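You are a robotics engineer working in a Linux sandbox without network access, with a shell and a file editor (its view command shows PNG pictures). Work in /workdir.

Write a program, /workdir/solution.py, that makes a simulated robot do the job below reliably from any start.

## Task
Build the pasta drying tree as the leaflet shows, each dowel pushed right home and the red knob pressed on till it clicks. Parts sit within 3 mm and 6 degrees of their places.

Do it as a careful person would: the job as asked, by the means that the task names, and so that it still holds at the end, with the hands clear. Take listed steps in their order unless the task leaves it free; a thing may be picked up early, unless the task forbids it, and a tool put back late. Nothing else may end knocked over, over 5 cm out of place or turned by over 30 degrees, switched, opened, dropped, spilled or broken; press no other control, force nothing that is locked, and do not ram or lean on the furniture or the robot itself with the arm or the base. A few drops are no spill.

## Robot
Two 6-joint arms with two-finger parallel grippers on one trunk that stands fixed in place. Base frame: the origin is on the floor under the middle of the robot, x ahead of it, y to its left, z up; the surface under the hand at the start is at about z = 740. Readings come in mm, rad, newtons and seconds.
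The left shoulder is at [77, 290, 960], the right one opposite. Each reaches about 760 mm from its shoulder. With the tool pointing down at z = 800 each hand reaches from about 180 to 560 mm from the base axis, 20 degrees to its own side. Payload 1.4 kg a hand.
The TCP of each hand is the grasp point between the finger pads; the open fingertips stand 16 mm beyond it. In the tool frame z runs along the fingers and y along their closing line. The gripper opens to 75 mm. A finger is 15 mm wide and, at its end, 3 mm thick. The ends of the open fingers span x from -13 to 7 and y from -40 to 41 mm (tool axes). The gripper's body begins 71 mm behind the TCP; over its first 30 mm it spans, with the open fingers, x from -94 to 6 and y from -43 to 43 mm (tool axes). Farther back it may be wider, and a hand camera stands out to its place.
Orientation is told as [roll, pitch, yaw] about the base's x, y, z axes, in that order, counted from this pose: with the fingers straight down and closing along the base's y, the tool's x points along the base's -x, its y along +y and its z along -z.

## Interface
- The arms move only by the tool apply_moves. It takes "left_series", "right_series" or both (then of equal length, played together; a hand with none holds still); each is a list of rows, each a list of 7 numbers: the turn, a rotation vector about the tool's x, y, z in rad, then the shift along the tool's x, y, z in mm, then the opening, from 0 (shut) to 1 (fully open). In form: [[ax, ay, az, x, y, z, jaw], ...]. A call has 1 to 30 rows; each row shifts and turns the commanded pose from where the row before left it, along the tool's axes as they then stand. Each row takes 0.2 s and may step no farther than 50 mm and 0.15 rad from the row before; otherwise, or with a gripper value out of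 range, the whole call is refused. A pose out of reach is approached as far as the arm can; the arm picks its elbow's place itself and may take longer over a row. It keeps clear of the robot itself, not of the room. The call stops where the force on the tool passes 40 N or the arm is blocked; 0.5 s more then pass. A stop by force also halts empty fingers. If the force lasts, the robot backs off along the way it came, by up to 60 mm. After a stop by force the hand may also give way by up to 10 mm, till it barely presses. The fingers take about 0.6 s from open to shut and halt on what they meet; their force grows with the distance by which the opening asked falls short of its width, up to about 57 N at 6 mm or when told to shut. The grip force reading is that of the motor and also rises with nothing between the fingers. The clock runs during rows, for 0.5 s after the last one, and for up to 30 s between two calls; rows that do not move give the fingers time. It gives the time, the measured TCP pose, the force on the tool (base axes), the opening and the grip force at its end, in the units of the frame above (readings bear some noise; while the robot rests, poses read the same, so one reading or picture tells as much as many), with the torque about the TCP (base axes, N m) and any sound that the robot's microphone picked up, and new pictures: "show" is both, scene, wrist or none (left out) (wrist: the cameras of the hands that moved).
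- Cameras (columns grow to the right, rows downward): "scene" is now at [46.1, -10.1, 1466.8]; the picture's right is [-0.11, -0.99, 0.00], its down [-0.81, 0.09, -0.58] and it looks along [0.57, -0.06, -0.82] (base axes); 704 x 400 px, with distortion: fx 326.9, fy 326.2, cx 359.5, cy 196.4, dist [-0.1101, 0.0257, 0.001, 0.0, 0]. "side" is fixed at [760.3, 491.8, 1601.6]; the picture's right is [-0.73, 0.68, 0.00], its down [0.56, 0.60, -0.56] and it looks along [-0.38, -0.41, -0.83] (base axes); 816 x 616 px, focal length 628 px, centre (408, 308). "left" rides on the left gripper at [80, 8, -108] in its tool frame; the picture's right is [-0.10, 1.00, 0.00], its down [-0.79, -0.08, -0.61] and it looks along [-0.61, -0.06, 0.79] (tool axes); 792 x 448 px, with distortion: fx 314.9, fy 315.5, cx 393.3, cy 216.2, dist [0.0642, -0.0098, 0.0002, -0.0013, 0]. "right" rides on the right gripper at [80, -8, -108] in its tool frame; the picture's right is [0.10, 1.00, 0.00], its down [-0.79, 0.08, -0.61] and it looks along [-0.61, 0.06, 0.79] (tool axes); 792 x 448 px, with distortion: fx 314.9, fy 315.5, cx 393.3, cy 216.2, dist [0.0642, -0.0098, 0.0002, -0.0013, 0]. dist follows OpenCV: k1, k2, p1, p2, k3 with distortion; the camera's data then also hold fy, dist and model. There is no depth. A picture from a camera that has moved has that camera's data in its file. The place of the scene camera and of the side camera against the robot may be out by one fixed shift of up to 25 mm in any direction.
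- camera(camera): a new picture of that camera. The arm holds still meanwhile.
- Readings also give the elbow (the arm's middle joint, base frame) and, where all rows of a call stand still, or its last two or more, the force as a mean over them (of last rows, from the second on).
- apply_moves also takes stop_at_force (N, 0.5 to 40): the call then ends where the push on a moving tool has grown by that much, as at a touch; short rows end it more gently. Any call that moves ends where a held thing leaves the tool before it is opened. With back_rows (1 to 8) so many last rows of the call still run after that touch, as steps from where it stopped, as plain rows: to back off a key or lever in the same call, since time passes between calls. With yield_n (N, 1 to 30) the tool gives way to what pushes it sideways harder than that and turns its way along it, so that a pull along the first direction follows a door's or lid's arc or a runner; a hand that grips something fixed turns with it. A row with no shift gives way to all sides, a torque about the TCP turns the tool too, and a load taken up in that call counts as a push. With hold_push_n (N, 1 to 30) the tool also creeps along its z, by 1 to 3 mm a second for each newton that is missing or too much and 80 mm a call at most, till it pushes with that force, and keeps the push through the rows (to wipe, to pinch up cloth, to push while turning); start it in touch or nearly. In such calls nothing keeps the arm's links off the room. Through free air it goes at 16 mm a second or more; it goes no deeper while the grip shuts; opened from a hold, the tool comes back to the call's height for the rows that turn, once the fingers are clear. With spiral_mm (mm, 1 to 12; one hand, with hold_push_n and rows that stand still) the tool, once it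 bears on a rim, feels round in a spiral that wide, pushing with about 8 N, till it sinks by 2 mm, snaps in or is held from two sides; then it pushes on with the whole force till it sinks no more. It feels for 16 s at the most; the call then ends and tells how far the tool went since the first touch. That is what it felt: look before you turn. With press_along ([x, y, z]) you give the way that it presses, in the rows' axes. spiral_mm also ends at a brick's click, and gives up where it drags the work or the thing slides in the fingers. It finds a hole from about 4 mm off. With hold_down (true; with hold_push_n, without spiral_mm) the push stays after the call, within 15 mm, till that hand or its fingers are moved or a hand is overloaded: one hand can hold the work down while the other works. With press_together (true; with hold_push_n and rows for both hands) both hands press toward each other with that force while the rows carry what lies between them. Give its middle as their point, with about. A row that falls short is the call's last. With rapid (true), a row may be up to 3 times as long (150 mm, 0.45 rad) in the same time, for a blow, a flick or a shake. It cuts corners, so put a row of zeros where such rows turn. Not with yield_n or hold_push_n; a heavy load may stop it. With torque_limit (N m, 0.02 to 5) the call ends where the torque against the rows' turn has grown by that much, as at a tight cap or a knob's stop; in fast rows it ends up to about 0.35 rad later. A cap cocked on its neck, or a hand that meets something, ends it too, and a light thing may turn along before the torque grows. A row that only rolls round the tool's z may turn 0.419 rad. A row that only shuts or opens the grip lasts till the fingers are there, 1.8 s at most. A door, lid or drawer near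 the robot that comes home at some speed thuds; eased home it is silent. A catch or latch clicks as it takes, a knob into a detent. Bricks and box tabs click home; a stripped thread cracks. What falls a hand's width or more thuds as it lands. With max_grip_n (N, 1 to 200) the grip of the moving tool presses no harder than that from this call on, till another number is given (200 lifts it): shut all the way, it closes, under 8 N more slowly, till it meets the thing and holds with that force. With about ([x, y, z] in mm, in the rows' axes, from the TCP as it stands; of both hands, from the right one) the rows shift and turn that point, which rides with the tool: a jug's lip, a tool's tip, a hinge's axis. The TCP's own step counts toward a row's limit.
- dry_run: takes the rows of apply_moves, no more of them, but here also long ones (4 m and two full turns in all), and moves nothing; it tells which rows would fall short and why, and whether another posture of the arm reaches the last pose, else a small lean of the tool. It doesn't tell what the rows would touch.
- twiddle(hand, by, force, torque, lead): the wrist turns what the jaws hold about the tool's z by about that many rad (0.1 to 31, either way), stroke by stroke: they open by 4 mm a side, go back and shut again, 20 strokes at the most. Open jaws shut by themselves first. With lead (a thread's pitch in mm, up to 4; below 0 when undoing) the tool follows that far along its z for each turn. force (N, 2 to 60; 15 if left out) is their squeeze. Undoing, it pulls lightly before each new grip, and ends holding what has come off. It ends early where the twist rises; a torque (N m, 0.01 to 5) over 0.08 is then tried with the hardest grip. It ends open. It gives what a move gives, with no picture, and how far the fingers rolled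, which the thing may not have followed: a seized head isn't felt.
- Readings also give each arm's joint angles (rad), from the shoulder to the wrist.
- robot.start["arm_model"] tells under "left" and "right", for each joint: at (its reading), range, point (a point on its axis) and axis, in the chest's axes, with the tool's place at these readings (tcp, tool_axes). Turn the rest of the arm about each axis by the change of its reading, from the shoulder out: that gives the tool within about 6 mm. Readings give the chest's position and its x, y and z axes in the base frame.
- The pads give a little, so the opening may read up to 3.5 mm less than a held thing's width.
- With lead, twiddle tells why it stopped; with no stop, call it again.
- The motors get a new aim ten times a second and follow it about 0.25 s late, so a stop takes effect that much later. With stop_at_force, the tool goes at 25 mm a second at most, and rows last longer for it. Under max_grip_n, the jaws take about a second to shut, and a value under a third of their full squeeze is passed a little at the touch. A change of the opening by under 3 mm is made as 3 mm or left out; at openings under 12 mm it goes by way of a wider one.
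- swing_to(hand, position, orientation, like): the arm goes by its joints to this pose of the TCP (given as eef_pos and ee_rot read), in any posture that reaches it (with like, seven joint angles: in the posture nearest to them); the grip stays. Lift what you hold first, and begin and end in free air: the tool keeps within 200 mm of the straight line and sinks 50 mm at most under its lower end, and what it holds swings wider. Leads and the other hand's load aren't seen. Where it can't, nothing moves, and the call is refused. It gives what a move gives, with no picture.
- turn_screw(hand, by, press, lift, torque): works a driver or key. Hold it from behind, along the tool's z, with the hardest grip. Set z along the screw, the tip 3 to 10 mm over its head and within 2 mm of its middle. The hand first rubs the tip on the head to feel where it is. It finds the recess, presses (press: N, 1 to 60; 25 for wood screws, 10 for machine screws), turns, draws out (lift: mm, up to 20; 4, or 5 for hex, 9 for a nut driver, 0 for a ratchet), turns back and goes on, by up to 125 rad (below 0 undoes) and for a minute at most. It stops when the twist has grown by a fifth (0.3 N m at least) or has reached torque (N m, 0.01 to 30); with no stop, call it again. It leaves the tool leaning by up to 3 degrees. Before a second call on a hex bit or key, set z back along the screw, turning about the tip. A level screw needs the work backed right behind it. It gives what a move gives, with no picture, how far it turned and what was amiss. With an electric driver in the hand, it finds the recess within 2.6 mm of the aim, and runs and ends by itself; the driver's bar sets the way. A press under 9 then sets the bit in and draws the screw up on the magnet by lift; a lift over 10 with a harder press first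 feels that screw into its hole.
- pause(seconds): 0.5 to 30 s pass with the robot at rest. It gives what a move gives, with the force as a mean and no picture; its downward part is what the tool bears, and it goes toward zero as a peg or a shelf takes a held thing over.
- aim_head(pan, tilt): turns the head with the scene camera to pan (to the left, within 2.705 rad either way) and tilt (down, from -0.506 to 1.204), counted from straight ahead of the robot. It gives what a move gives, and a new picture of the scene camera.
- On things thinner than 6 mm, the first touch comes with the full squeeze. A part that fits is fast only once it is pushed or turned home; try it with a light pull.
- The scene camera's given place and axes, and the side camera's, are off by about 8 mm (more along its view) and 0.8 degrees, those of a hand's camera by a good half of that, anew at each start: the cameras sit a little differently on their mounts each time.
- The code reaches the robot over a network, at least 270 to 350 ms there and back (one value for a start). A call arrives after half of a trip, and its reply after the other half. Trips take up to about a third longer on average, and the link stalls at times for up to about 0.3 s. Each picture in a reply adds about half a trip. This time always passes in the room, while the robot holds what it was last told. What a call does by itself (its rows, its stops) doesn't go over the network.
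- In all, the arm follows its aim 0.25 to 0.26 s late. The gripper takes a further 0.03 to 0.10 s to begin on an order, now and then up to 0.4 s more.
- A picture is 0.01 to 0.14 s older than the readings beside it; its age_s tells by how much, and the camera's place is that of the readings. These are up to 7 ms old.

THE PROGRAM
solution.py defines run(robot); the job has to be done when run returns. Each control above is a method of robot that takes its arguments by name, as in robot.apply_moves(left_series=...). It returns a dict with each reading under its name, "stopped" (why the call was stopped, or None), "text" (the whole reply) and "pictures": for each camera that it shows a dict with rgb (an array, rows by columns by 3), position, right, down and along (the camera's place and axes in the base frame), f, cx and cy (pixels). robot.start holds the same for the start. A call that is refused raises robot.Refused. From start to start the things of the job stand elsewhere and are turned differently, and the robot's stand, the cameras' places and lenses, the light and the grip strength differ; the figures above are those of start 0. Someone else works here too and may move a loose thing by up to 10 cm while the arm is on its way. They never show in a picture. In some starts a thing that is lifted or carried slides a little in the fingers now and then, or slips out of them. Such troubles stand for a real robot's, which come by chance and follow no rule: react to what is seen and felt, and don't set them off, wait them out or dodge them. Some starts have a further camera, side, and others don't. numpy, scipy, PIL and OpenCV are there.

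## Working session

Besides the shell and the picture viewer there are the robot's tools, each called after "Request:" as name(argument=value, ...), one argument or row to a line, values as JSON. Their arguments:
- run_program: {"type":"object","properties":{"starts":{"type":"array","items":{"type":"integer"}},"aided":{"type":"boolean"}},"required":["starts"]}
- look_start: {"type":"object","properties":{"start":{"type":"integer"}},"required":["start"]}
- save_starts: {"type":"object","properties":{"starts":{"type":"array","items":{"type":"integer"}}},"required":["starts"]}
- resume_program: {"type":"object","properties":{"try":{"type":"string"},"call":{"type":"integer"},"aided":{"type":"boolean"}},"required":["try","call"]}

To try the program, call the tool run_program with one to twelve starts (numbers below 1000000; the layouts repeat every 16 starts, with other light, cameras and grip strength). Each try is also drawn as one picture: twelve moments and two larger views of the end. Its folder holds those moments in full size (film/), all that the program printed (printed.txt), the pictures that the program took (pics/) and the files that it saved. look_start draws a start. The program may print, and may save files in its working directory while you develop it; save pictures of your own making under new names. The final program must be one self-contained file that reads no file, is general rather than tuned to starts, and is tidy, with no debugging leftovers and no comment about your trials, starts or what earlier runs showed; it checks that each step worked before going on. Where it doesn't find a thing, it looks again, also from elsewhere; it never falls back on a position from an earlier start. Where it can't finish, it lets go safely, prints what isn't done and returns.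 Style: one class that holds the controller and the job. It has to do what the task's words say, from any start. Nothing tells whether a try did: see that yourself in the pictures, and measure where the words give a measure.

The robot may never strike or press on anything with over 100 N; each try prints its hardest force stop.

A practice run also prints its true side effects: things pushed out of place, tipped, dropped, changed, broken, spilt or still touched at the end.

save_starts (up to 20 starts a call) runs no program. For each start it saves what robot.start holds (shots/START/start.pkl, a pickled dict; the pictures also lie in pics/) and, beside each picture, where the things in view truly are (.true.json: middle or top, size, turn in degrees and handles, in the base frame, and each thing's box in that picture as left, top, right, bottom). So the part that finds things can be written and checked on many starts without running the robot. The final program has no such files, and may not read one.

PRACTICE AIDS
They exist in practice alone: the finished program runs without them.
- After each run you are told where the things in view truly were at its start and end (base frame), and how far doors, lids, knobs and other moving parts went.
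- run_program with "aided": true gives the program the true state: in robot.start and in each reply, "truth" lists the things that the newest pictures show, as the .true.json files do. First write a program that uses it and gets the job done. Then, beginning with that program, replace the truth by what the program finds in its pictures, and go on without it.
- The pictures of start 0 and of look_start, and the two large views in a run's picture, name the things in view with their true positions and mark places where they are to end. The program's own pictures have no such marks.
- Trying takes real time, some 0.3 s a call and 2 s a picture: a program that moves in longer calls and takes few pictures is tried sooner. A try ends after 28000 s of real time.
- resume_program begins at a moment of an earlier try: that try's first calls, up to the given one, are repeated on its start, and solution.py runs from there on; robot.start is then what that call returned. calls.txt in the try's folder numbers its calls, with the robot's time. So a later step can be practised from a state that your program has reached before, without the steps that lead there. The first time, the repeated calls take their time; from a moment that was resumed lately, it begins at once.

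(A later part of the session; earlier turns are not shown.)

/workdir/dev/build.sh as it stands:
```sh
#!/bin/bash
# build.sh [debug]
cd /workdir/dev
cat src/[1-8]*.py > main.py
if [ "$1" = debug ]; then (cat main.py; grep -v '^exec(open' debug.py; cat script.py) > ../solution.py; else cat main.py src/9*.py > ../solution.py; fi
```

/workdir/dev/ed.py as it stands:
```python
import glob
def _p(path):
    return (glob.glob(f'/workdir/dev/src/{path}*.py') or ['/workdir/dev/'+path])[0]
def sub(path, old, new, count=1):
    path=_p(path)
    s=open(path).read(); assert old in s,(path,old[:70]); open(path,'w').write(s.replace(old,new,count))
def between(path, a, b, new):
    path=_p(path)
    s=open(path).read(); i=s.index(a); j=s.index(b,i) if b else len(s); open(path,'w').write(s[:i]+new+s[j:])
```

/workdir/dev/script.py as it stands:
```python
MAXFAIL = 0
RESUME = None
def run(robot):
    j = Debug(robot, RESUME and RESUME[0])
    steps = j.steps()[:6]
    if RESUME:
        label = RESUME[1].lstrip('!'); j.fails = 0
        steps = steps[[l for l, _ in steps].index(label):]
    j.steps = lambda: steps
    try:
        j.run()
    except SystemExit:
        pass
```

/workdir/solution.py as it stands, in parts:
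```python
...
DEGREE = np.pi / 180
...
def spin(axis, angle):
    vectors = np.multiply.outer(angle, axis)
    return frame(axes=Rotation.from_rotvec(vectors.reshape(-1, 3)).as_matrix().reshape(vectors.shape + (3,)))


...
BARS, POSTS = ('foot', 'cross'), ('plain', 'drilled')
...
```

View /tmp/m.png

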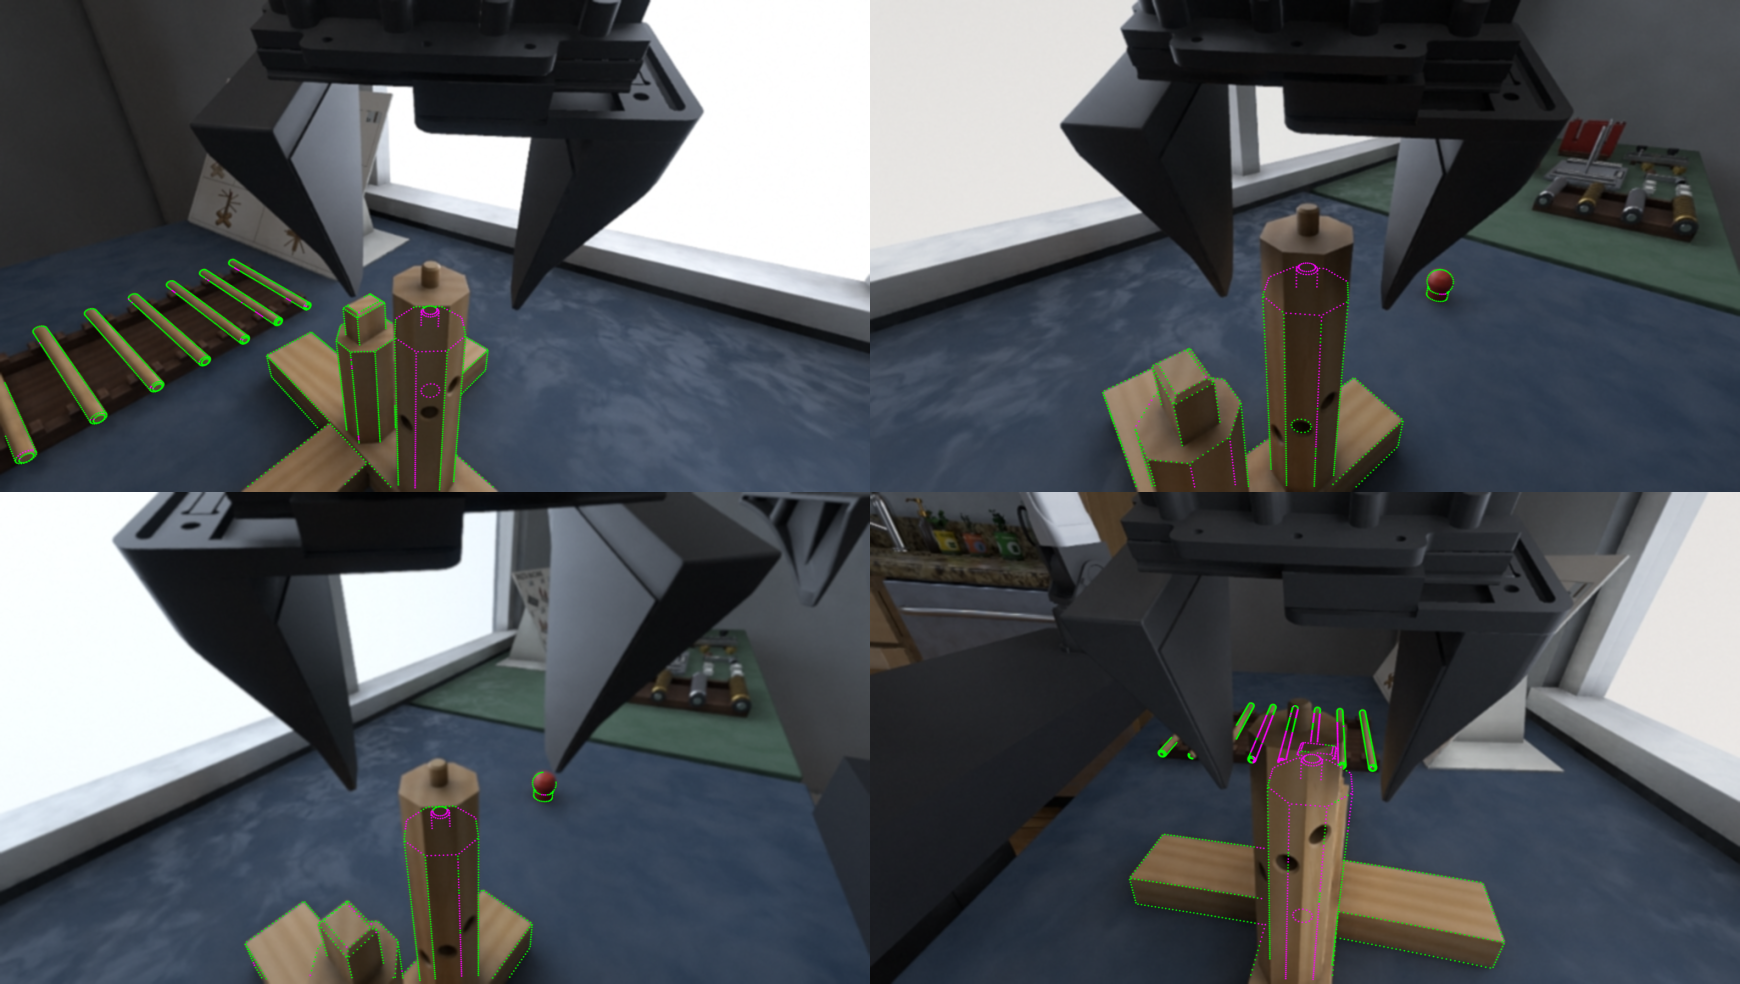

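```bash
cd /workdir/dev; cat > ends.py <<'E'
"""ends.py : lines 'start: post xy; 8 dowels xyz; knob xyz' on stdin"""
import sys,numpy as np
for l in sys.stdin:
    if ':' not in l: continue
    n,r=l.split(':'); v=np.array(r.replace(';',' ').split(),float); p,d,k=v[:2],v[2:26].reshape(8,3),v[26:]
    rad=np.linalg.norm(d[:,:2]-p,axis=1); dz=d[:,2]-(907+15.1*np.arange(8))
    print(n,'radii',rad.round(1),'max dz',np.abs(dz).max().round(1),'knob',k-(*p,1049))
E
python3 ends.py <<'E'
136: 406 -38; 333 3 907 326 -63 922 367 -113 937 432 -119 952 481 -77 967 487 -13 982 447 35 999 383 43 1014; 406 -38 1049
137: 431 -36; 358 6 907 350 -61 922 391 -110 937 455 -117 952 503 -78 968 512 -14 983 472 37 999 406 45 1012; 431 -36 1049
139: 405 -51; 333 -7 907 324 -75 922 365 -125 937 429 -131 952 479 -90 967 486 -30 983 446 22 998 383 30 1013; 405 -51 1049
140: 389 -46; 317 -3 907 308 -67 922 347 -118 937 411 -127 952 462 -88 967 471 -27 983 433 26 999 370 36 1013; 389 -46 1049
141: 393 -46; 319 -4 907 311 -67 922 348 -117 937 413 -127 952 466 -87 967 474 -23 982 436 27 998 374 36 1016; 393 -46 1049
142: 418 -54; 347 -8 907 336 -73 922 375 -126 937 438 -136 952 490 -97 967 500 -36 983 464 17 997 400 28 1014; 418 -54 1049
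143: 397 -45; 326 0 907 315 -66 922 354 -118 937 418 -127 952 470 -89 967 479 -26 983 442 26 998 378 36 1014; 397 -45 1049
144: 400 -41; 327 1 907 318 -63 922 355 -113 937 421 -123 953 473 -82 967 481 -18 982 442 31 998 378 40 1013; 400 -41 1049
145: 393 -57; 321 -14 908 312 -79 922 349 -129 937 415 -138 952 465 -100 968 475 -37 983 437 15 999 373 25 1014; 393 -57 1049
146: 395 -58; 324 -14 907 314 -77 922 351 -129 937 415 -140 952 467 -102 967 477 -39 983 440 13 998 376 24 1013; 395 -58 1049
147: 445 -43; 372 -1 907 364 -66 922 403 -115 937 467 -124 952 518 -84 968 526 -22 983 488 30 998 424 39 1013; 445 -43 1049
E
for s in 136 137 139 140 141 142 143 144 145 146 147; do echo "$s: $(cat ../runs/057_start$s/printed.txt | tr '\n' '|')"; done; sed -n '/def likenesses/,/def find_turn/p' src/50*; python3 - <<'E'
import numpy as np
print([(k, 45+15*k+ 740+30+95) for k in range(8)])
E
```

```text
136 radii [83.7 83.8 84.5 85.1 84.5 84.8 83.7 84.2] max dz 1.4 knob [0. 0. 0.]
137 radii [84.2 84.8 84.1 84.5 83.4 83.9 83.7 84.8] max dz 1.4 knob [0. 0. 0.]
139 radii [84.4 84.5 84.1 83.5 83.6 83.7 83.7 83.9] max dz 0.5 knob [0. 0. 0.]
140 radii [83.9 83.7 83.4 83.9 84.2 84.2 84.4 84.2] max dz 1.4 knob [0. 0. 0.]
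141 radii [85.1 84.6 84.1 83.4 83.7 84.2 84.7 84.2] max dz 3.3 knob [0. 0. 0.]
142 radii [84.6 84.2 83.9 84.4 83.9 84.  84.6 84. ] max dz 1.3 knob [0. 0. 0.]
143 radii [84.1 84.6 84.7 84.6 85.2 84.2 84.1 83.2] max dz 1.3 knob [0. 0. 0.]
144 radii [84.2 84.9 84.9 84.6 83.7 84.2 83.4 83.9] max dz 0.7 knob [0. 0. 0.]
145 radii [83.9 83.9 84.4 83.9 83.9 84.4 84.4 84.4] max dz 1.4 knob [0. 0. 0.]
146 radii [83.5 83.2 83.5 84.4 84.4 84.2 84.1 84.2] max dz 0.5 knob [0. 0. 0.]
147 radii [84.2 84.2 83.4 83.9 83.7 83.7 84.7 84.6] max dz 0.6 knob [0. 0. 0.]
136: 
137: 
139: 
140: 
141: 
142: 
143: 
144: 
145: 
146: 
147: 
    def likenesses(self, name):
        """The turns of a part that cannot be told apart from afar: a post's sides and ends, the ways a knob may lie."""
        pose, ball = self.pose(name), shift(z=KNOB_CENTRE)
        if name == 'knob':
            rolled = spin(Z, np.arange(0, 360, 6) * DEGREE) @ frame(axes=ROLLED[:3, :3])
            return inverse(pose) @ frame((pose @ ball)[:3, 3]) @ np.vstack([frame()[None], rolled]) @ inverse(ball)
        if stands(pose):
            return spin(Z, np.arange(0, 360 if name in POSTS else 1, 45 / 12) * DEGREE)
        if name not in POSTS:
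            return np.array([frame(), end_for_end(KINDS[name])])
        shifts, rolls = mesh(np.arange(-30, 31, 2), np.arange(0, 360, 45) * DEGREE)
        return np.vstack([flip @ shift(z=shifts) @ spin(Z, rolls) for flip in (frame(), end_for_end(KINDS[name]))])

    def find_turn(self, name, view):
[(0, 910), (1, 925), (2, 940), (3, 955), (4, 970), (5, 985), (6, 1000), (7, 1015)]
```

```bash
cd /workdir/dev; python3 - <<'E'
from ed import *
sub('50',"return spin(Z, np.arange(0, 360 if name in POSTS else 1, 45 / 12) * DEGREE)","return spin(Z, np.arange(0, 360 if name in POSTS else 1, 45 / 12) * DEGREE)   # the same steps on all eight sides")
E
./build.sh; cp ../solution.py solution_v11.py; rm -rf src_v11; cp -r src src_v11; python3 -m py_compile ../solution.py && md5sum ../solution.py; rm -rf ../__pycache__; diff solution_v10.py solution_v11.py
```

```text
fd58a3abcda6a36de33511741ee15da9  ../solution.py
950c950
<             return spin(Z, np.arange(0, 360 if name in POSTS else 1, 4) * DEGREE)
---
>             return spin(Z, np.arange(0, 360 if name in POSTS else 1, 45 / 12) * DEGREE)   # the same steps on all eight sides
```

Request:
run_program(
  starts=[148,149,150,151,152,153,154,155,156,157,158,159],
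)

```text
start 148: the program ran to its end; ended at 465 s after 180 calls; force stops 0; side effects: none; picture: runs/059_start148/film.png
truly, at the start (base frame, mm): pegged foot bar middle [643.0, -41.0, 768.0], turned 90.0 degrees; cross bar middle [238.0, 52.0, 755.0], turned -178.0 degrees; plain post middle [414.0, -80.0, 800.0], turned 30.0 degrees; drilled post middle [319.0, -350.0, 828.0], turned -95.0 degrees; dowel middle [216.0, 374.0, 761.0], turned -96.0 degrees; dowel middle [256.0, 370.0, 761.0], turned -96.0 degrees; dowel middle [295.0, 366.0, 761.0], turned -96.0 degrees; dowel middle [335.0, 362.0, 761.0], turned -96.0 degrees; dowel middle [375.0, 358.0, 761.0], turned -96.0 degrees; dowel middle [415.0, 354.0, 761.0], turned -96.0 degrees; dowel middle [455.0, 350.0, 761.0], turned -96.0 degrees; dowel middle [494.0, 346.0, 761.0], turned -96.0 degrees; top knob middle [301.0, -256.0, 758.0], turned -10.0 degrees; dowel rest middle [355.0, 360.0, 751.0], turned -96.0 degrees
truly, at the end (base frame, mm): pegged foot bar middle [414.0, -43.0, 768.0], turned 122.0 degrees; cross bar middle [238.0, 52.0, 755.0], turned -178.0 degrees; plain post middle [433.0, -274.0, 800.0], turned 2.0 degrees; drilled post middle [319.0, -350.0, 828.0], turned -95.0 degrees; dowel middle [216.0, 374.0, 761.0], turned -96.0 degrees; dowel middle [256.0, 370.0, 761.0], turned -96.0 degrees; dowel middle [295.0, 366.0, 761.0], turned -96.0 degrees; dowel middle [335.0, 362.0, 761.0], turned -96.0 degrees; dowel middle [375.0, 358.0, 761.0], turned -96.0 degrees; dowel middle [415.0, 354.0, 761.0], turned -96.0 degrees; dowel middle [455.0, 350.0, 761.0], turned -96.0 degrees; dowel middle [494.0, 346.0, 761.0], turned -96.0 degrees; top knob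 middle [440.0, -393.0, 758.0], turned -9.0 degrees; dowel rest middle [355.0, 360.0, 751.0], turned -96.0 degrees
Trouble with the cross bar: the robot cut a move short
Trouble with the cross bar: the robot cut a move short
Trouble with the cross bar: the robot cut a move short
Trouble with the cross bar: the robot cut a move short
Trouble with the cross bar: the robot cut a move short
Trouble with the cross bar: the robot cut a move short
Not done: the cross bar, the plain post, the drilled post, dowel 1, dowel 2, dowel 3, dowel 4, dowel 5, dowel 6, dowel 7, dowel 8, the knob.

start 149: the program ran to its end; ended at 1394 s after 836 calls; force stops 0; side effects: none; picture: runs/059_start149/film.png
truly, at the start (base frame, mm): pegged foot bar middle [428.0, -106.0, 768.0], turned -83.0 degrees; cross bar middle [473.0, -514.0, 755.0], turned -83.0 degrees; plain post middle [284.0, -148.0, 800.0], turned 38.0 degrees; drilled post middle [519.0, -66.0, 828.0], turned -115.0 degrees; dowel middle [252.0, 282.0, 761.0], turned -90.0 degrees; dowel middle [292.0, 282.0, 761.0], turned -90.0 degrees; dowel middle [332.0, 282.0, 761.0], turned -90.0 degrees; dowel middle [372.0, 283.0, 761.0], turned -90.0 degrees; dowel middle [412.0, 283.0, 761.0], turned -90.0 degrees; dowel middle [452.0, 283.0, 761.0], turned -90.0 degrees; dowel middle [492.0, 284.0, 761.0], turned -90.0 degrees; dowel middle [532.0, 284.0, 761.0], turned -90.0 degrees; top knob middle [230.0, -371.0, 758.0], turned -88.0 degrees; dowel rest middle [392.0, 283.0, 751.0], turned -90.0 degrees; leaflet middle [703.0, 183.0, 873.0], turned -101.0 degrees
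truly, at the end (base frame, mm): pegged foot bar middle [401.0, -57.0, 768.0], turned 62.0 degrees; cross bar middle [401.0, -57.0, 755.0], turned 63.0 degrees; plain post middle [401.0, -57.0, 830.0], turned 61.0 degrees; drilled post middle [401.0, -57.0, 953.0], turned -120.0 degrees; dowel middle [328.0, -15.0, 907.0], turned -30.0 degrees; dowel middle [320.0, -79.0, 922.0], turned 15.0 degrees; dowel middle [358.0, -129.0, 938.0], turned 59.0 degrees; dowel middle [423.0, -138.0, 953.0], turned 105.0 degrees; dowel middle [474.0, -99.0, 968.0], turned 150.0 degrees; dowel middle [482.0, -35.0, 983.0], turned -165.0 degrees; dowel middle [443.0, 16.0, 999.0], turned -120.0 degrees; dowel middle [380.0, 24.0, 1013.0], turned -76.0 degrees; top knob middle [401.0, -57.0, 1049.0], turned 26.0 degrees; dowel rest middle [395.0, 283.0, 751.0], turned -90.0 degrees

start 150: the program ran to its end; ended at 1245 s after 690 calls; force stops 0; side effects: none; picture: runs/059_start150/film.png
truly, at the start (base frame, mm): pegged foot bar middle [488.0, -121.0, 768.0], turned 106.0 degrees; cross bar middle [440.0, -501.0, 755.0], turned -94.0 degrees; plain post middle [641.0, -268.0, 800.0], turned 68.0 degrees; drilled post middle [457.0, -355.0, 828.0], turned -178.0 degrees; dowel middle [386.0, 144.0, 761.0], turned -75.0 degrees; dowel middle [424.0, 154.0, 761.0], turned -75.0 degrees; dowel middle [463.0, 164.0, 761.0], turned -75.0 degrees; dowel middle [502.0, 174.0, 761.0], turned -75.0 degrees; dowel middle [540.0, 185.0, 761.0], turned -75.0 degrees; dowel middle [579.0, 195.0, 761.0], turned -75.0 degrees; dowel middle [618.0, 205.0, 761.0], turned -75.0 degrees; dowel middle [657.0, 215.0, 761.0], turned -75.0 degrees; top knob middle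 [374.0, -306.0, 758.0], turned -54.0 degrees; dowel rest middle [521.0, 180.0, 751.0], turned -75.0 degrees
truly, at the end (base frame, mm): pegged foot bar middle [441.0, -83.0, 768.0], turned 61.0 degrees; cross bar middle [441.0, -83.0, 755.0], turned -119.0 degrees; plain post middle [441.0, -83.0, 830.0], turned 59.0 degrees; drilled post middle [441.0, -83.0, 953.0], turned -122.0 degrees; dowel middle [369.0, -40.0, 907.0], turned -31.0 degrees; dowel middle [360.0, -104.0, 922.0], turned 15.0 degrees; dowel middle [398.0, -156.0, 937.0], turned 60.0 degrees; dowel middle [462.0, -165.0, 952.0], turned 105.0 degrees; dowel middle [514.0, -125.0, 967.0], turned 150.0 degrees; dowel middle [522.0, -62.0, 982.0], turned -165.0 degrees; dowel middle [483.0, -10.0, 997.0], turned -120.0 degrees; dowel middle [420.0, -2.0, 1012.0], turned -76.0 degrees; top knob middle [441.0, -83.0, 1049.0], turned 21.0 degrees

start 151: the program ran to its end; ended at 1389 s after 804 calls; force stops 0; side effects: none; picture: runs/059_start151/film.png
truly, at the start (base frame, mm): pegged foot bar middle [445.0, 172.0, 768.0], turned -161.0 degrees; cross bar middle [511.0, -222.0, 755.0], turned -117.0 degrees; plain post middle [289.0, 24.0, 800.0], turned -126.0 degrees; drilled post middle [236.0, -247.0, 828.0], turned -137.0 degrees; dowel middle [233.0, 371.0, 761.0], turned -94.0 degrees; dowel middle [272.0, 368.0, 761.0], turned -94.0 degrees; dowel middle [312.0, 366.0, 761.0], turned -94.0 degrees; dowel middle [352.0, 363.0, 761.0], turned -94.0 degrees; dowel middle [392.0, 360.0, 761.0], turned -94.0 degrees; dowel middle [432.0, 358.0, 761.0], turned -94.0 degrees; dowel middle [472.0, 355.0, 761.0], turned -94.0 degrees; dowel middle [512.0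, 353.0, 761.0], turned -94.0 degrees; top knob middle [360.0, -371.0, 758.0], turned 38.0 degrees; dowel rest middle [372.0, 362.0, 751.0], turned -94.0 degrees
truly, at the end (base frame, mm): pegged foot bar middle [381.0, -34.0, 768.0], turned -118.0 degrees; cross bar middle [381.0, -34.0, 755.0], turned 63.0 degrees; plain post middle [381.0, -34.0, 830.0], turned -119.0 degrees; drilled post middle [381.0, -34.0, 953.0], turned -120.0 degrees; dowel middle [308.0, 8.0, 907.0], turned 150.0 degrees; dowel middle [300.0, -56.0, 922.0], turned -165.0 degrees; dowel middle [338.0, -106.0, 938.0], turned -121.0 degrees; dowel middle [402.0, -115.0, 953.0], turned -75.0 degrees; dowel middle [453.0, -76.0, 968.0], turned -30.0 degrees; dowel middle [462.0, -12.0, 983.0], turned 15.0 degrees; dowel middle [424.0, 38.0, 999.0], turned 60.0 degrees; dowel middle [360.0, 48.0, 1014.0], turned 104.0 degrees; top knob middle [381.0, -34.0, 1049.0], turned 95.0 degrees; dowel rest middle [371.0, 362.0, 751.0], turned -94.0 degrees

start 152: the program ran to its end; ended at 1248 s after 706 calls; force stops 0; side effects: none; picture: runs/059_start152/film.png
truly, at the start (base frame, mm): pegged foot bar middle [345.0, 106.0, 768.0], turned -87.0 degrees; cross bar middle [452.0, -124.0, 755.0], turned -95.0 degrees; plain post middle [239.0, 40.0, 800.0], turned 87.0 degrees; drilled post middle [442.0, -274.0, 828.0], turned -148.0 degrees; dowel middle [254.0, 418.0, 761.0], turned -90.0 degrees; dowel middle [294.0, 418.0, 761.0], turned -90.0 degrees; dowel middle [334.0, 418.0, 761.0], turned -90.0 degrees; dowel middle [374.0, 418.0, 761.0], turned -90.0 degrees; dowel middle [414.0, 419.0, 761.0], turned -90.0 degrees; dowel middle [454.0, 419.0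, 761.0], turned -90.0 degrees; dowel middle [494.0, 419.0, 761.0], turned -90.0 degrees; dowel middle [534.0, 420.0, 761.0], turned -90.0 degrees; top knob middle [222.0, -304.0, 758.0], turned -100.0 degrees; dowel rest middle [394.0, 419.0, 751.0], turned -90.0 degrees
truly, at the end (base frame, mm): pegged foot bar middle [406.0, -27.0, 768.0], turned -117.0 degrees; cross bar middle [406.0, -27.0, 755.0], turned 64.0 degrees; plain post middle [406.0, -27.0, 830.0], turned 62.0 degrees; drilled post middle [406.0, -27.0, 953.0], turned -119.0 degrees; dowel middle [333.0, 14.0, 907.0], turned 151.0 degrees; dowel middle [326.0, -52.0, 922.0], turned -162.0 degrees; dowel middle [367.0, -102.0, 937.0], turned -117.0 degrees; dowel middle [431.0, -107.0, 952.0], turned -73.0 degrees; dowel middle [481.0, -66.0, 967.0], turned -27.0 degrees; dowel middle [487.0, -4.0, 984.0], turned 16.0 degrees; dowel middle [446.0, 46.0, 999.0], turned 61.0 degrees; dowel middle [383.0, 54.0, 1015.0], turned 106.0 degrees; top knob middle [406.0, -27.0, 1049.0], turned 66.0 degrees; dowel rest middle [395.0, 418.0, 751.0], turned -90.0 degrees

start 153: the program ran to its end; ended at 1655 s after 897 calls; force stops 0; side effects: none; picture: runs/059_start153/film.png
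truly, at the start (base frame, mm): pegged foot bar middle [490.0, 253.0, 768.0], turned 176.0 degrees; cross bar middle [713.0, 8.0, 755.0], turned -1.0 degrees; plain post middle [473.0, -77.0, 800.0], turned 16.0 degrees; drilled post middle [556.0, 20.0, 828.0], turned 64.0 degrees; dowel middle [376.0, 413.0, 761.0], turned -93.0 degrees; dowel middle [416.0, 411.0, 761.0], turned -93.0 degrees; dowel middle [456.0, 409.0, 761.0], turned -93.0 degrees; dowel middle [496.0, 407.0, 761.0], turned -93.0 degrees; dowel middle [536.0, 405.0, 761.0], turned -93.0 degrees; dowel middle [576.0, 404.0, 761.0], turned -93.0 degrees; dowel middle [616.0, 402.0, 761.0], turned -93.0 degrees; dowel middle [656.0, 400.0, 761.0], turned -93.0 degrees; top knob middle [353.0, 1.0, 758.0], turned -107.0 degrees; dowel rest middle [516.0, 406.0, 751.0], turned -93.0 degrees
truly, at the end (base frame, mm): pegged foot bar middle [425.0, -35.0, 768.0], turned -117.0 degrees; cross bar middle [425.0, -35.0, 755.0], turned 63.0 degrees; plain post middle [425.0, -35.0, 830.0], turned -119.0 degrees; drilled post middle [425.0, -35.0, 953.0], turned -120.0 degrees; dowel middle [353.0, 8.0, 907.0], turned 149.0 degrees; dowel middle [344.0, -59.0, 922.0], turned -164.0 degrees; dowel middle [384.0, -109.0, 937.0], turned -119.0 degrees; dowel middle [449.0, -116.0, 952.0], turned -74.0 degrees; dowel middle [499.0, -76.0, 967.0], turned -29.0 degrees; dowel middle [506.0, -13.0, 983.0], turned 15.0 degrees; dowel middle [468.0, 37.0, 999.0], turned 59.0 degrees; dowel middle [404.0, 46.0, 1014.0], turned 105.0 degrees; top knob middle [425.0, -35.0, 1049.0], turned -124.0 degrees; dowel rest middle [515.0, 406.0, 751.0], turned -93.0 degrees; ribbed roller middle [337.0, -835.0, 766.0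], turned -90.0 degrees
Trouble with the foot bar: the foot bar is not where it was

start 154: the program ran to its end; ended at 1425 s after 761 calls; force stops 0; side effects: none; picture: runs/059_start154/film.png
truly, at the start (base frame, mm): pegged foot bar middle [610.0, 108.0, 768.0], turned -162.0 degrees; cross bar middle [456.0, -114.0, 755.0], turned -153.0 degrees; plain post middle [400.0, 165.0, 800.0], turned -64.0 degrees; drilled post middle [269.0, -208.0, 828.0], turned -80.0 degrees; dowel middle [325.0, 392.0, 761.0], turned -103.0 degrees; dowel middle [364.0, 382.0, 761.0], turned -103.0 degrees; dowel middle [403.0, 373.0, 761.0], turned -103.0 degrees; dowel middle [442.0, 364.0, 761.0], turned -103.0 degrees; dowel middle [481.0, 355.0, 761.0], turned -103.0 degrees; dowel middle [520.0, 345.0, 761.0], turned -103.0 degrees; dowel middle [559.0, 336.0, 761.0], turned -103.0 degrees; dowel middle [597.0, 327.0, 761.0], turned -103.0 degrees; top knob middle [364.0, -323.0, 758.0], turned -161.0 degrees; dowel rest middle [461.0, 359.0, 751.0], turned -103.0 degrees
truly, at the end (base frame, mm): pegged foot bar middle [398.0, -42.0, 768.0], turned 60.0 degrees; cross bar middle [398.0, -42.0, 755.0], turned -119.0 degrees; plain post middle [398.0, -42.0, 830.0], turned -121.0 degrees; drilled post middle [398.0, -42.0, 953.0], turned -122.0 degrees; dowel middle [327.0, 2.0, 907.0], turned 148.0 degrees; dowel middle [317.0, -62.0, 922.0], turned -167.0 degrees; dowel middle [355.0, -114.0, 937.0], turned -121.0 degrees; dowel middle [419.0, -124.0, 952.0], turned -76.0 degrees; dowel middle [471.0, -86.0, 967.0], turned -31.0 degrees; dowel middle [480.0, -22.0, 982.0], turned 14.0 degrees; dowel middle [443.0, 29.0, 999.0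], turned 58.0 degrees; dowel middle [379.0, 40.0, 1013.0], turned 103.0 degrees; top knob middle [398.0, -42.0, 1049.0], turned -102.0 degrees; dowel rest middle [462.0, 359.0, 751.0], turned -103.0 degrees; ribbed roller middle [287.0, -785.0, 766.0], turned -90.0 degrees; smooth roller middle [352.0, -785.0, 766.0], turned -90.0 degrees
Trouble with the foot bar: stopped in row 6 (left hand): the held thing left the tool; the commanded pose is now the measured one

start 155: the program ran to its end; ended at 1415 s after 790 calls; force stops 0; side effects: none; picture: runs/059_start155/film.png
truly, at the start (base frame, mm): pegged foot bar middle [585.0, -194.0, 768.0], turned -6.0 degrees; cross bar middle [304.0, -257.0, 755.0], turned -171.0 degrees; plain post middle [407.0, -93.0, 800.0], turned 93.0 degrees; drilled post middle [565.0, -70.0, 828.0], turned -4.0 degrees; dowel middle [335.0, 422.0, 761.0], turned -110.0 degrees; dowel middle [372.0, 409.0, 761.0], turned -110.0 degrees; dowel middle [410.0, 395.0, 761.0], turned -110.0 degrees; dowel middle [447.0, 381.0, 761.0], turned -110.0 degrees; dowel middle [485.0, 368.0, 761.0], turned -110.0 degrees; dowel middle [523.0, 354.0, 761.0], turned -110.0 degrees; dowel middle [560.0, 340.0, 761.0], turned -110.0 degrees; dowel middle [598.0, 327.0, 761.0], turned -110.0 degrees; top knob middle [431.0, -295.0, 758.0], turned 6.0 degrees; dowel rest middle [466.0, 374.0, 751.0], turned -110.0 degrees
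truly, at the end (base frame, mm): pegged foot bar middle [400.0, -38.0, 768.0], turned -118.0 degrees; cross bar middle [400.0, -38.0, 755.0], turned 62.0 degrees; plain post middle [400.0, -38.0, 830.0], turned 60.0 degrees; drilled post middle [400.0, -38.0, 953.0], turned -121.0 degrees; dowel middle [328.0, 6.0, 907.0], turned 149.0 degrees; dowel middle [319.0, -60.0, 922.0], turned -165.0 degrees; dowel middle [358.0, -111.0, 937.0], turned -120.0 degrees; dowel middle [422.0, -119.0, 952.0], turned -74.0 degrees; dowel middle [473.0, -79.0, 967.0], turned -29.0 degrees; dowel middle [481.0, -15.0, 982.0], turned 16.0 degrees; dowel middle [443.0, 34.0, 998.0], turned 60.0 degrees; dowel middle [379.0, 43.0, 1014.0], turned 104.0 degrees; top knob middle [400.0, -38.0, 1049.0], turned 79.0 degrees; dowel rest middle [466.0, 374.0, 751.0], turned -110.0 degrees

start 156: the program ran to its end; ended at 1383 s after 732 calls; force stops 0; side effects: none; picture: runs/059_start156/film.png
truly, at the start (base frame, mm): pegged foot bar middle [382.0, 135.0, 768.0], turned 135.0 degrees; cross bar middle [582.0, -138.0, 755.0], turned 176.0 degrees; plain post middle [240.0, -167.0, 800.0], turned -77.0 degrees; drilled post middle [303.0, -93.0, 828.0], turned -100.0 degrees; dowel middle [278.0, 427.0, 761.0], turned -104.0 degrees; dowel middle [317.0, 417.0, 761.0], turned -104.0 degrees; dowel middle [356.0, 407.0, 761.0], turned -104.0 degrees; dowel middle [395.0, 398.0, 761.0], turned -104.0 degrees; dowel middle [433.0, 388.0, 761.0], turned -104.0 degrees; dowel middle [472.0, 378.0, 761.0], turned -104.0 degrees; dowel middle [511.0, 368.0, 761.0], turned -104.0 degrees; dowel middle [550.0, 358.0, 761.0], turned -104.0 degrees; top knob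 middle [411.0, -214.0, 758.0], turned -150.0 degrees; dowel rest middle [414.0, 393.0, 751.0], turned -104.0 degrees; leaflet middle [715.0, 295.0, 873.0], turned -93.0 degrees
truly, at the end (base frame, mm): pegged foot bar middle [389.0, -48.0, 768.0], turned 61.0 degrees; cross bar middle [389.0, -48.0, 755.0], turned 62.0 degrees; plain post middle [389.0, -48.0, 830.0], turned -120.0 degrees; drilled post middle [389.0, -48.0, 953.0], turned -121.0 degrees; dowel middle [316.0, -7.0, 907.0], turned 151.0 degrees; dowel middle [308.0, -71.0, 922.0], turned -164.0 degrees; dowel middle [345.0, -120.0, 937.0], turned -122.0 degrees; dowel middle [408.0, -130.0, 952.0], turned -77.0 degrees; dowel middle [462.0, -89.0, 967.0], turned -29.0 degrees; dowel middle [470.0, -25.0, 982.0], turned 16.0 degrees; dowel middle [432.0, 24.0, 998.0], turned 59.0 degrees; dowel middle [368.0, 33.0, 1014.0], turned 105.0 degrees; top knob middle [389.0, -48.0, 1049.0], turned -49.0 degrees; dowel rest middle [415.0, 392.0, 751.0], turned -104.0 degrees

start 157: the program ran to its end; ended at 1288 s after 740 calls; force stops 0; side effects: none; picture: runs/059_start157/film.png
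truly, at the start (base frame, mm): pegged foot bar middle [446.0, 132.0, 768.0], turned -158.0 degrees; cross bar middle [232.0, 102.0, 755.0], turned -172.0 degrees; plain post middle [350.0, -288.0, 800.0], turned 79.0 degrees; drilled post middle [421.0, -121.0, 828.0], turned 178.0 degrees; dowel middle [239.0, 438.0, 761.0], turned -85.0 degrees; dowel middle [279.0, 442.0, 761.0], turned -85.0 degrees; dowel middle [319.0, 446.0, 761.0], turned -85.0 degrees; dowel middle [359.0, 449.0, 761.0], turned -85.0 degrees; dowel middle [398.0, 453.0, 761.0], turned -85.0 degrees; dowel middle [438.0, 457.0, 761.0], turned -85.0 degrees; dowel middle [478.0, 460.0, 761.0], turned -85.0 degrees; dowel middle [518.0, 464.0, 761.0], turned -85.0 degrees; top knob middle [279.0, -185.0, 758.0], turned -66.0 degrees; dowel rest middle [378.0, 451.0, 751.0], turned -85.0 degrees; leaflet middle [714.0, 428.0, 873.0], turned -92.0 degrees
truly, at the end (base frame, mm): pegged foot bar middle [397.0, -59.0, 768.0], turned -120.0 degrees; cross bar middle [397.0, -59.0, 755.0], turned -120.0 degrees; plain post middle [397.0, -59.0, 830.0], turned 59.0 degrees; drilled post middle [397.0, -59.0, 953.0], turned -122.0 degrees; dowel middle [325.0, -16.0, 907.0], turned 149.0 degrees; dowel middle [316.0, -79.0, 922.0], turned -166.0 degrees; dowel middle [354.0, -131.0, 937.0], turned -121.0 degrees; dowel middle [418.0, -141.0, 952.0], turned -76.0 degrees; dowel middle [470.0, -102.0, 967.0], turned -31.0 degrees; dowel middle [479.0, -39.0, 982.0], turned 14.0 degrees; dowel middle [442.0, 12.0, 999.0], turned 58.0 degrees; dowel middle [378.0, 23.0, 1014.0], turned 103.0 degrees; top knob middle [397.0, -59.0, 1049.0], turned -84.0 degrees; dowel rest middle [378.0, 451.0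, 751.0], turned -85.0 degrees; ribbed roller middle [237.0, -835.0, 766.0], turned -90.0 degrees; smooth roller middle [302.0, -835.0, 766.0], turned -90.0 degrees

start 158: the program ran to its end; ended at 1349 s after 755 calls; force stops 0; side effects: none; picture: runs/059_start158/film.png
truly, at the start (base frame, mm): pegged foot bar middle [416.0, -83.0, 768.0], turned -149.0 degrees; cross bar middle [695.0, -25.0, 755.0], turned 39.0 degrees; plain post middle [376.0, -235.0, 800.0], turned 158.0 degrees; drilled post middle [581.0, -225.0, 828.0], turned -35.0 degrees; dowel middle [363.0, 466.0, 761.0], turned -101.0 degrees; dowel middle [403.0, 458.0, 761.0], turned -101.0 degrees; dowel middle [442.0, 451.0, 761.0], turned -101.0 degrees; dowel middle [481.0, 443.0, 761.0], turned -101.0 degrees; dowel middle [520.0, 435.0, 761.0], turned -101.0 degrees; dowel middle [560.0, 427.0, 761.0], turned -101.0 degrees; dowel middle [599.0, 420.0, 761.0], turned -101.0 degrees; dowel middle [638.0, 412.0, 761.0], turned -101.0 degrees; top knob middle [441.0, -403.0, 758.0], turned -134.0 degrees; dowel rest middle [501.0, 439.0, 751.0], turned -101.0 degrees
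truly, at the end (base frame, mm): pegged foot bar middle [430.0, -57.0, 768.0], turned 61.0 degrees; cross bar middle [430.0, -57.0, 755.0], turned -119.0 degrees; plain post middle [431.0, -57.0, 830.0], turned 60.0 degrees; drilled post middle [430.0, -57.0, 953.0], turned -121.0 degrees; dowel middle [359.0, -13.0, 908.0], turned 148.0 degrees; dowel middle [349.0, -79.0, 922.0], turned -165.0 degrees; dowel middle [388.0, -130.0, 937.0], turned -120.0 degrees; dowel middle [452.0, -138.0, 952.0], turned -75.0 degrees; dowel middle [503.0, -99.0, 967.0], turned -30.0 degrees; dowel middle [512.0, -37.0, 983.0], turned 14.0 degrees; dowel middle [474.0, 15.0, 998.0], turned 59.0 degrees; dowel middle [411.0, 25.0, 1013.0], turned 104.0 degrees; top knob middle [430.0, -57.0, 1049.0], turned -89.0 degrees; dowel rest middle [500.0, 439.0, 751.0], turned -101.0 degrees; ribbed roller middle [337.0, -835.0, 766.0], turned -90.0 degrees

start 159: the program ran to its end; ended at 1366 s after 753 calls; force stops 0; side effects: none; picture: runs/059_start159/film.png
truly, at the start (base frame, mm): pegged foot bar middle [544.0, -7.0, 768.0], turned 5.0 degrees; cross bar middle [313.0, 97.0, 755.0], turned -179.0 degrees; plain post middle [405.0, -103.0, 800.0], turned -32.0 degrees; drilled post middle [241.0, -149.0, 828.0], turned 12.0 degrees; dowel middle [249.0, 500.0, 761.0], turned -101.0 degrees; dowel middle [288.0, 493.0, 761.0], turned -101.0 degrees; dowel middle [328.0, 486.0, 761.0], turned -101.0 degrees; dowel middle [367.0, 478.0, 761.0], turned -101.0 degrees; dowel middle [406.0, 471.0, 761.0], turned -101.0 degrees; dowel middle [446.0, 463.0, 761.0], turned -101.0 degrees; dowel middle [485.0, 456.0, 761.0], turned -101.0 degrees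; dowel middle [524.0, 449.0, 761.0], turned -101.0 degrees; top knob middle [309.0, -200.0, 758.0], turned 113.0 degrees; dowel rest middle [387.0, 475.0, 751.0], turned -101.0 degrees
truly, at the end (base frame, mm): pegged foot bar middle [398.0, -45.0, 768.0], turned -119.0 degrees; cross bar middle [398.0, -45.0, 755.0], turned 62.0 degrees; plain post middle [398.0, -45.0, 830.0], turned -120.0 degrees; drilled post middle [398.0, -45.0, 953.0], turned -121.0 degrees; dowel middle [327.0, -1.0, 907.0], turned 148.0 degrees; dowel middle [317.0, -66.0, 922.0], turned -165.0 degrees; dowel middle [355.0, -117.0, 937.0], turned -121.0 degrees; dowel middle [419.0, -127.0, 952.0], turned -76.0 degrees; dowel middle [471.0, -87.0, 967.0], turned -30.0 degrees; dowel middle [479.0, -23.0, 982.0], turned 15.0 degrees; dowel middle [442.0, 27.0, 998.0], turned 58.0 degrees; dowel middle [378.0, 37.0, 1013.0], turned 104.0 degrees; top knob middle [398.0, -45.0, 1049.0], turned 138.0 degrees; dowel rest middle [387.0, 474.0, 751.0], turned -100.0 degrees; ribbed roller middle [237.0, -835.0, 766.0], turned -90.0 degrees; smooth roller middle [302.0, -835.0, 766.0], turned -90.0 degrees
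Trouble with the foot bar: the knob is not where it was
```

```bash
cd /workdir/dev; md5sum ../solution.py solution_v11.py; python3 ends.py <<'E'
149: 401 -57; 328 -15 907 320 -79 922 358 -129 938 423 -138 953 474 -99 968 482 -35 983 443 16 999 380 24 1013; 401 -57 1049
150: 441 -83; 369 -40 907 360 -104 922 398 -156 937 462 -165 952 514 -125 967 522 -62 982 483 -10 997 420 -2 1012; 441 -83 1049
151: 381 -34; 308 8 907 300 -56 922 338 -106 938 402 -115 953 453 -76 968 462 -12 983 424 38 999 360 48 1014; 381 -34 1049
152: 406 -27; 333 14 907 326 -52 922 367 -102 937 431 -107 952 481 -66 967 487 -4 984 446 46 999 383 54 1015; 406 -27 1049
153: 425 -35; 353 8 907 344 -59 922 384 -109 937 449 -116 952 499 -76 967 506 -13 983 468 37 999 404 46 1014; 425 -35 1049
154: 398 -42; 327 2 907 317 -62 922 355 -114 937 419 -124 952 471 -86 967 480 -22 982 443 29 999 379 40 1013; 398 -42 1049
155: 400 -38; 328 6 907 319 -60 922 358 -111 937 422 -119 952 473 -79 967 481 -15 982 443 34 998 379 43 1014; 400 -38 1049
156: 389 -48; 316 -7 907 308 -71 922 345 -120 937 408 -130 952 462 -89 967 470 -25 982 432 24 998 368 33 1014; 389 -48 1049
157: 397 -59; 325 -16 907 316 -79 922 354 -131 937 418 -141 952 470 -102 967 479 -39 982 442 12 999 378 23 1014; 397 -59 1049
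158: 430 -57; 359 -13 908 349 -79 922 388 -130 937 452 -138 952 503 -99 967 512 -37 983 474 15 998 411 25 1013; 430 -57 1049
159: 398 -45; 327 -1 907 317 -66 922 355 -117 937 419 -127 952 471 -87 967 479 -23 982 442 27 998 378 37 1013; 398 -45 1049
E
sed -n 85,130p ../runs/059_start148/calls.txt | awk '{printf "%s:%s:%s ", $1,$2,substr($4,1,3)}'; echo; ls ../runs/059_start148/pics | grep png | tr '\n' ' '; grep -h "out of reach" ../runs/0*/notes.txt | cut -c1-330 | sed 's/^\[[^]]*\]//' | sort | uniq -c | sort -rn | head -20
```

```text
fd58a3abcda6a36de33511741ee15da9  ../solution.py
fd58a3abcda6a36de33511741ee15da9  solution_v11.py
149 radii [84.2 83.9 83.9 83.9 84.2 83.9 84.2 83.7] max dz 1.4 knob [0. 0. 0.]
150 radii [83.9 83.7 84.7 84.6 84.2 83.7 84.2 83.7] max dz 0.7 knob [0. 0. 0.]
151 radii [84.2 83.9 83.9 83.7 83.4 83.9 83.9 84.6] max dz 1.4 knob [0. 0. 0.]
152 radii [83.7 83.8 84.5 83.8 84.5 84.2 83.2 84.2] max dz 2.3 knob [0. 0. 0.]
153 radii [83.9 84.5 84.6 84.5 84.6 83.9 83.9 83.7] max dz 1.4 knob [0. 0. 0.]
154 radii [83.5 83.4 83.9 84.6 85.2 84.4 84.1 84.2] max dz 1.4 knob [0. 0. 0.]
155 radii [84.4 83.9 84.2 83.9 83.7 84.2 83.9 83.7] max dz 1.3 knob [0. 0. 0.]
156 radii [83.7 84.2 84.4 84.2 83.7 84.2 83.9 83.7] max dz 1.3 knob [0. 0. 0.]
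157 radii [83.9 83.4 83.9 84.6 84.7 84.4 84.1 84.2] max dz 1.4 knob [0. 0. 0.]
158 radii [83.5 83.9 84.2 83.9 84.2 84.4 84.4 84.2] max dz 1.0 knob [0. 0. 0.]
159 radii [83.5 83.7 83.9 84.6 84.2 83.9 84.4 84.4] max dz 0.5 knob [0. 0. 0.]
85:166.1:app 86:167.4:app 87:169.4:app 88:169.7:cam 89:171.7:app 90:173.7:app 91:174.1:cam 92:174.9:cam 93:180.0:app 94:183.4:app 95:188.7:app 96:189.0:cam 97:195.0:app 98:201.8:app 99:203.5:app 100:203.9:cam 101:205.4:app 102:207.9:app 103:214.8:app 104:216.4:app 105:217.8:aim 106:218.9:cam 107:225.2:app 108:225.5:cam 109:232.2:app 110:237.5:app 111:238.0:cam 112:243.8:app 113:250.7:app 114:252.4:app 115:252.8:cam 116:254.6:app 117:257.1:app 118:263.9:app 119:265.3:app 120:266.8:aim 121:268.0:cam 122:274.3:app 123:274.6:cam 124:281.5:app 125:286.9:app 126:287.3:cam 127:293.1:app 128:300.0:app 129:301.4:app 130:301.7:cam 
000_left.png 000_right.png 000_scene.png 000_side.png 003_left.png 006_left.png 008_right.png 011_right.png 012_scene.png 013_scene.png 016_right.png 019_right.png 022_right.png 025_left.png 029_right.png 032_right.png 034_right.png 044_right.png 047_right.png 052_right.png 055_right.png 059_right.png 063_right.png 065_right.png 071_right.png 075_right.png 079_right.png 082_right.png 086_right.png 088_right.png 100_right.png 103_right.png 109_right.png 113_right.png 114_scene.png 119_left.png 124_right.png 130_scene.png 131_scene.png 133_right.png 137_left.png 142_right.png 148_scene.png 149_scene.png 151_right.png 155_left.png 159_right.png 166_scene.png 167_scene.png 169_right.png 173_left.png 177_right.png 183_scene.png 184_scene.png 186_right.png 189_left.png 194_right.png 201_scene.png 202_scene.png 204_right.png 207_left.png 212_right.png       2  TEXT ['right hand out of reach, approached as far as the arm can: row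 3 (row 3: the arm would meet the other arm; short by 15.0 mm and 0.035 rad)']
      1  TEXT ['right hand out of reach, approached as far as the arm can: row 5 (row 5: the arm would meet the other arm; short by 13.0 mm and 0.035 rad)']
      1  TEXT ['right hand out of reach, approached as far as the arm can: row 3 (row 3: the arm would meet the other arm; short by 3.0 mm and 0.0 rad)']
      1  TEXT ['right hand out of reach, approached as far as the arm can: row 3 (row 3: the arm would meet the other arm; short by 14.0 mm and 0.035 rad)']
      1  TEXT ['right hand out of reach, approached as far as the arm can: row 2 (row 2: the arm would meet the other arm; short by 4.0 mm and 0.017 rad)']
      1  TEXT ['right hand out of reach, approached as far as the arm can: row 2 (row 2: the arm would meet the other arm; short by 35.0 mm and 0.07 rad)']
      1  TEXT ['right hand out of reach, approached as far as the arm can: row 2 (row 2: the arm would meet the other arm; short by 3.0 mm and 0.0 rad)']
      1  TEXT ['left hand out of reach, approached as far as the arm can: row 1 (row 1: the arm would meet the other arm; short by 4.0 mm and 0.0 rad)']
      1  TEXT ["right hand out of reach, approached as far as the arm can: row 1 (row 1: the arm would meet the robot's body; short by 6.0 mm and 0.017 rad)"]
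      1  TEXT ["left hand out of reach, approached as far as the arm can: row 8 (row 8: the arm would meet the robot's body; short by 7.0 mm and 0.087 rad)"]
```

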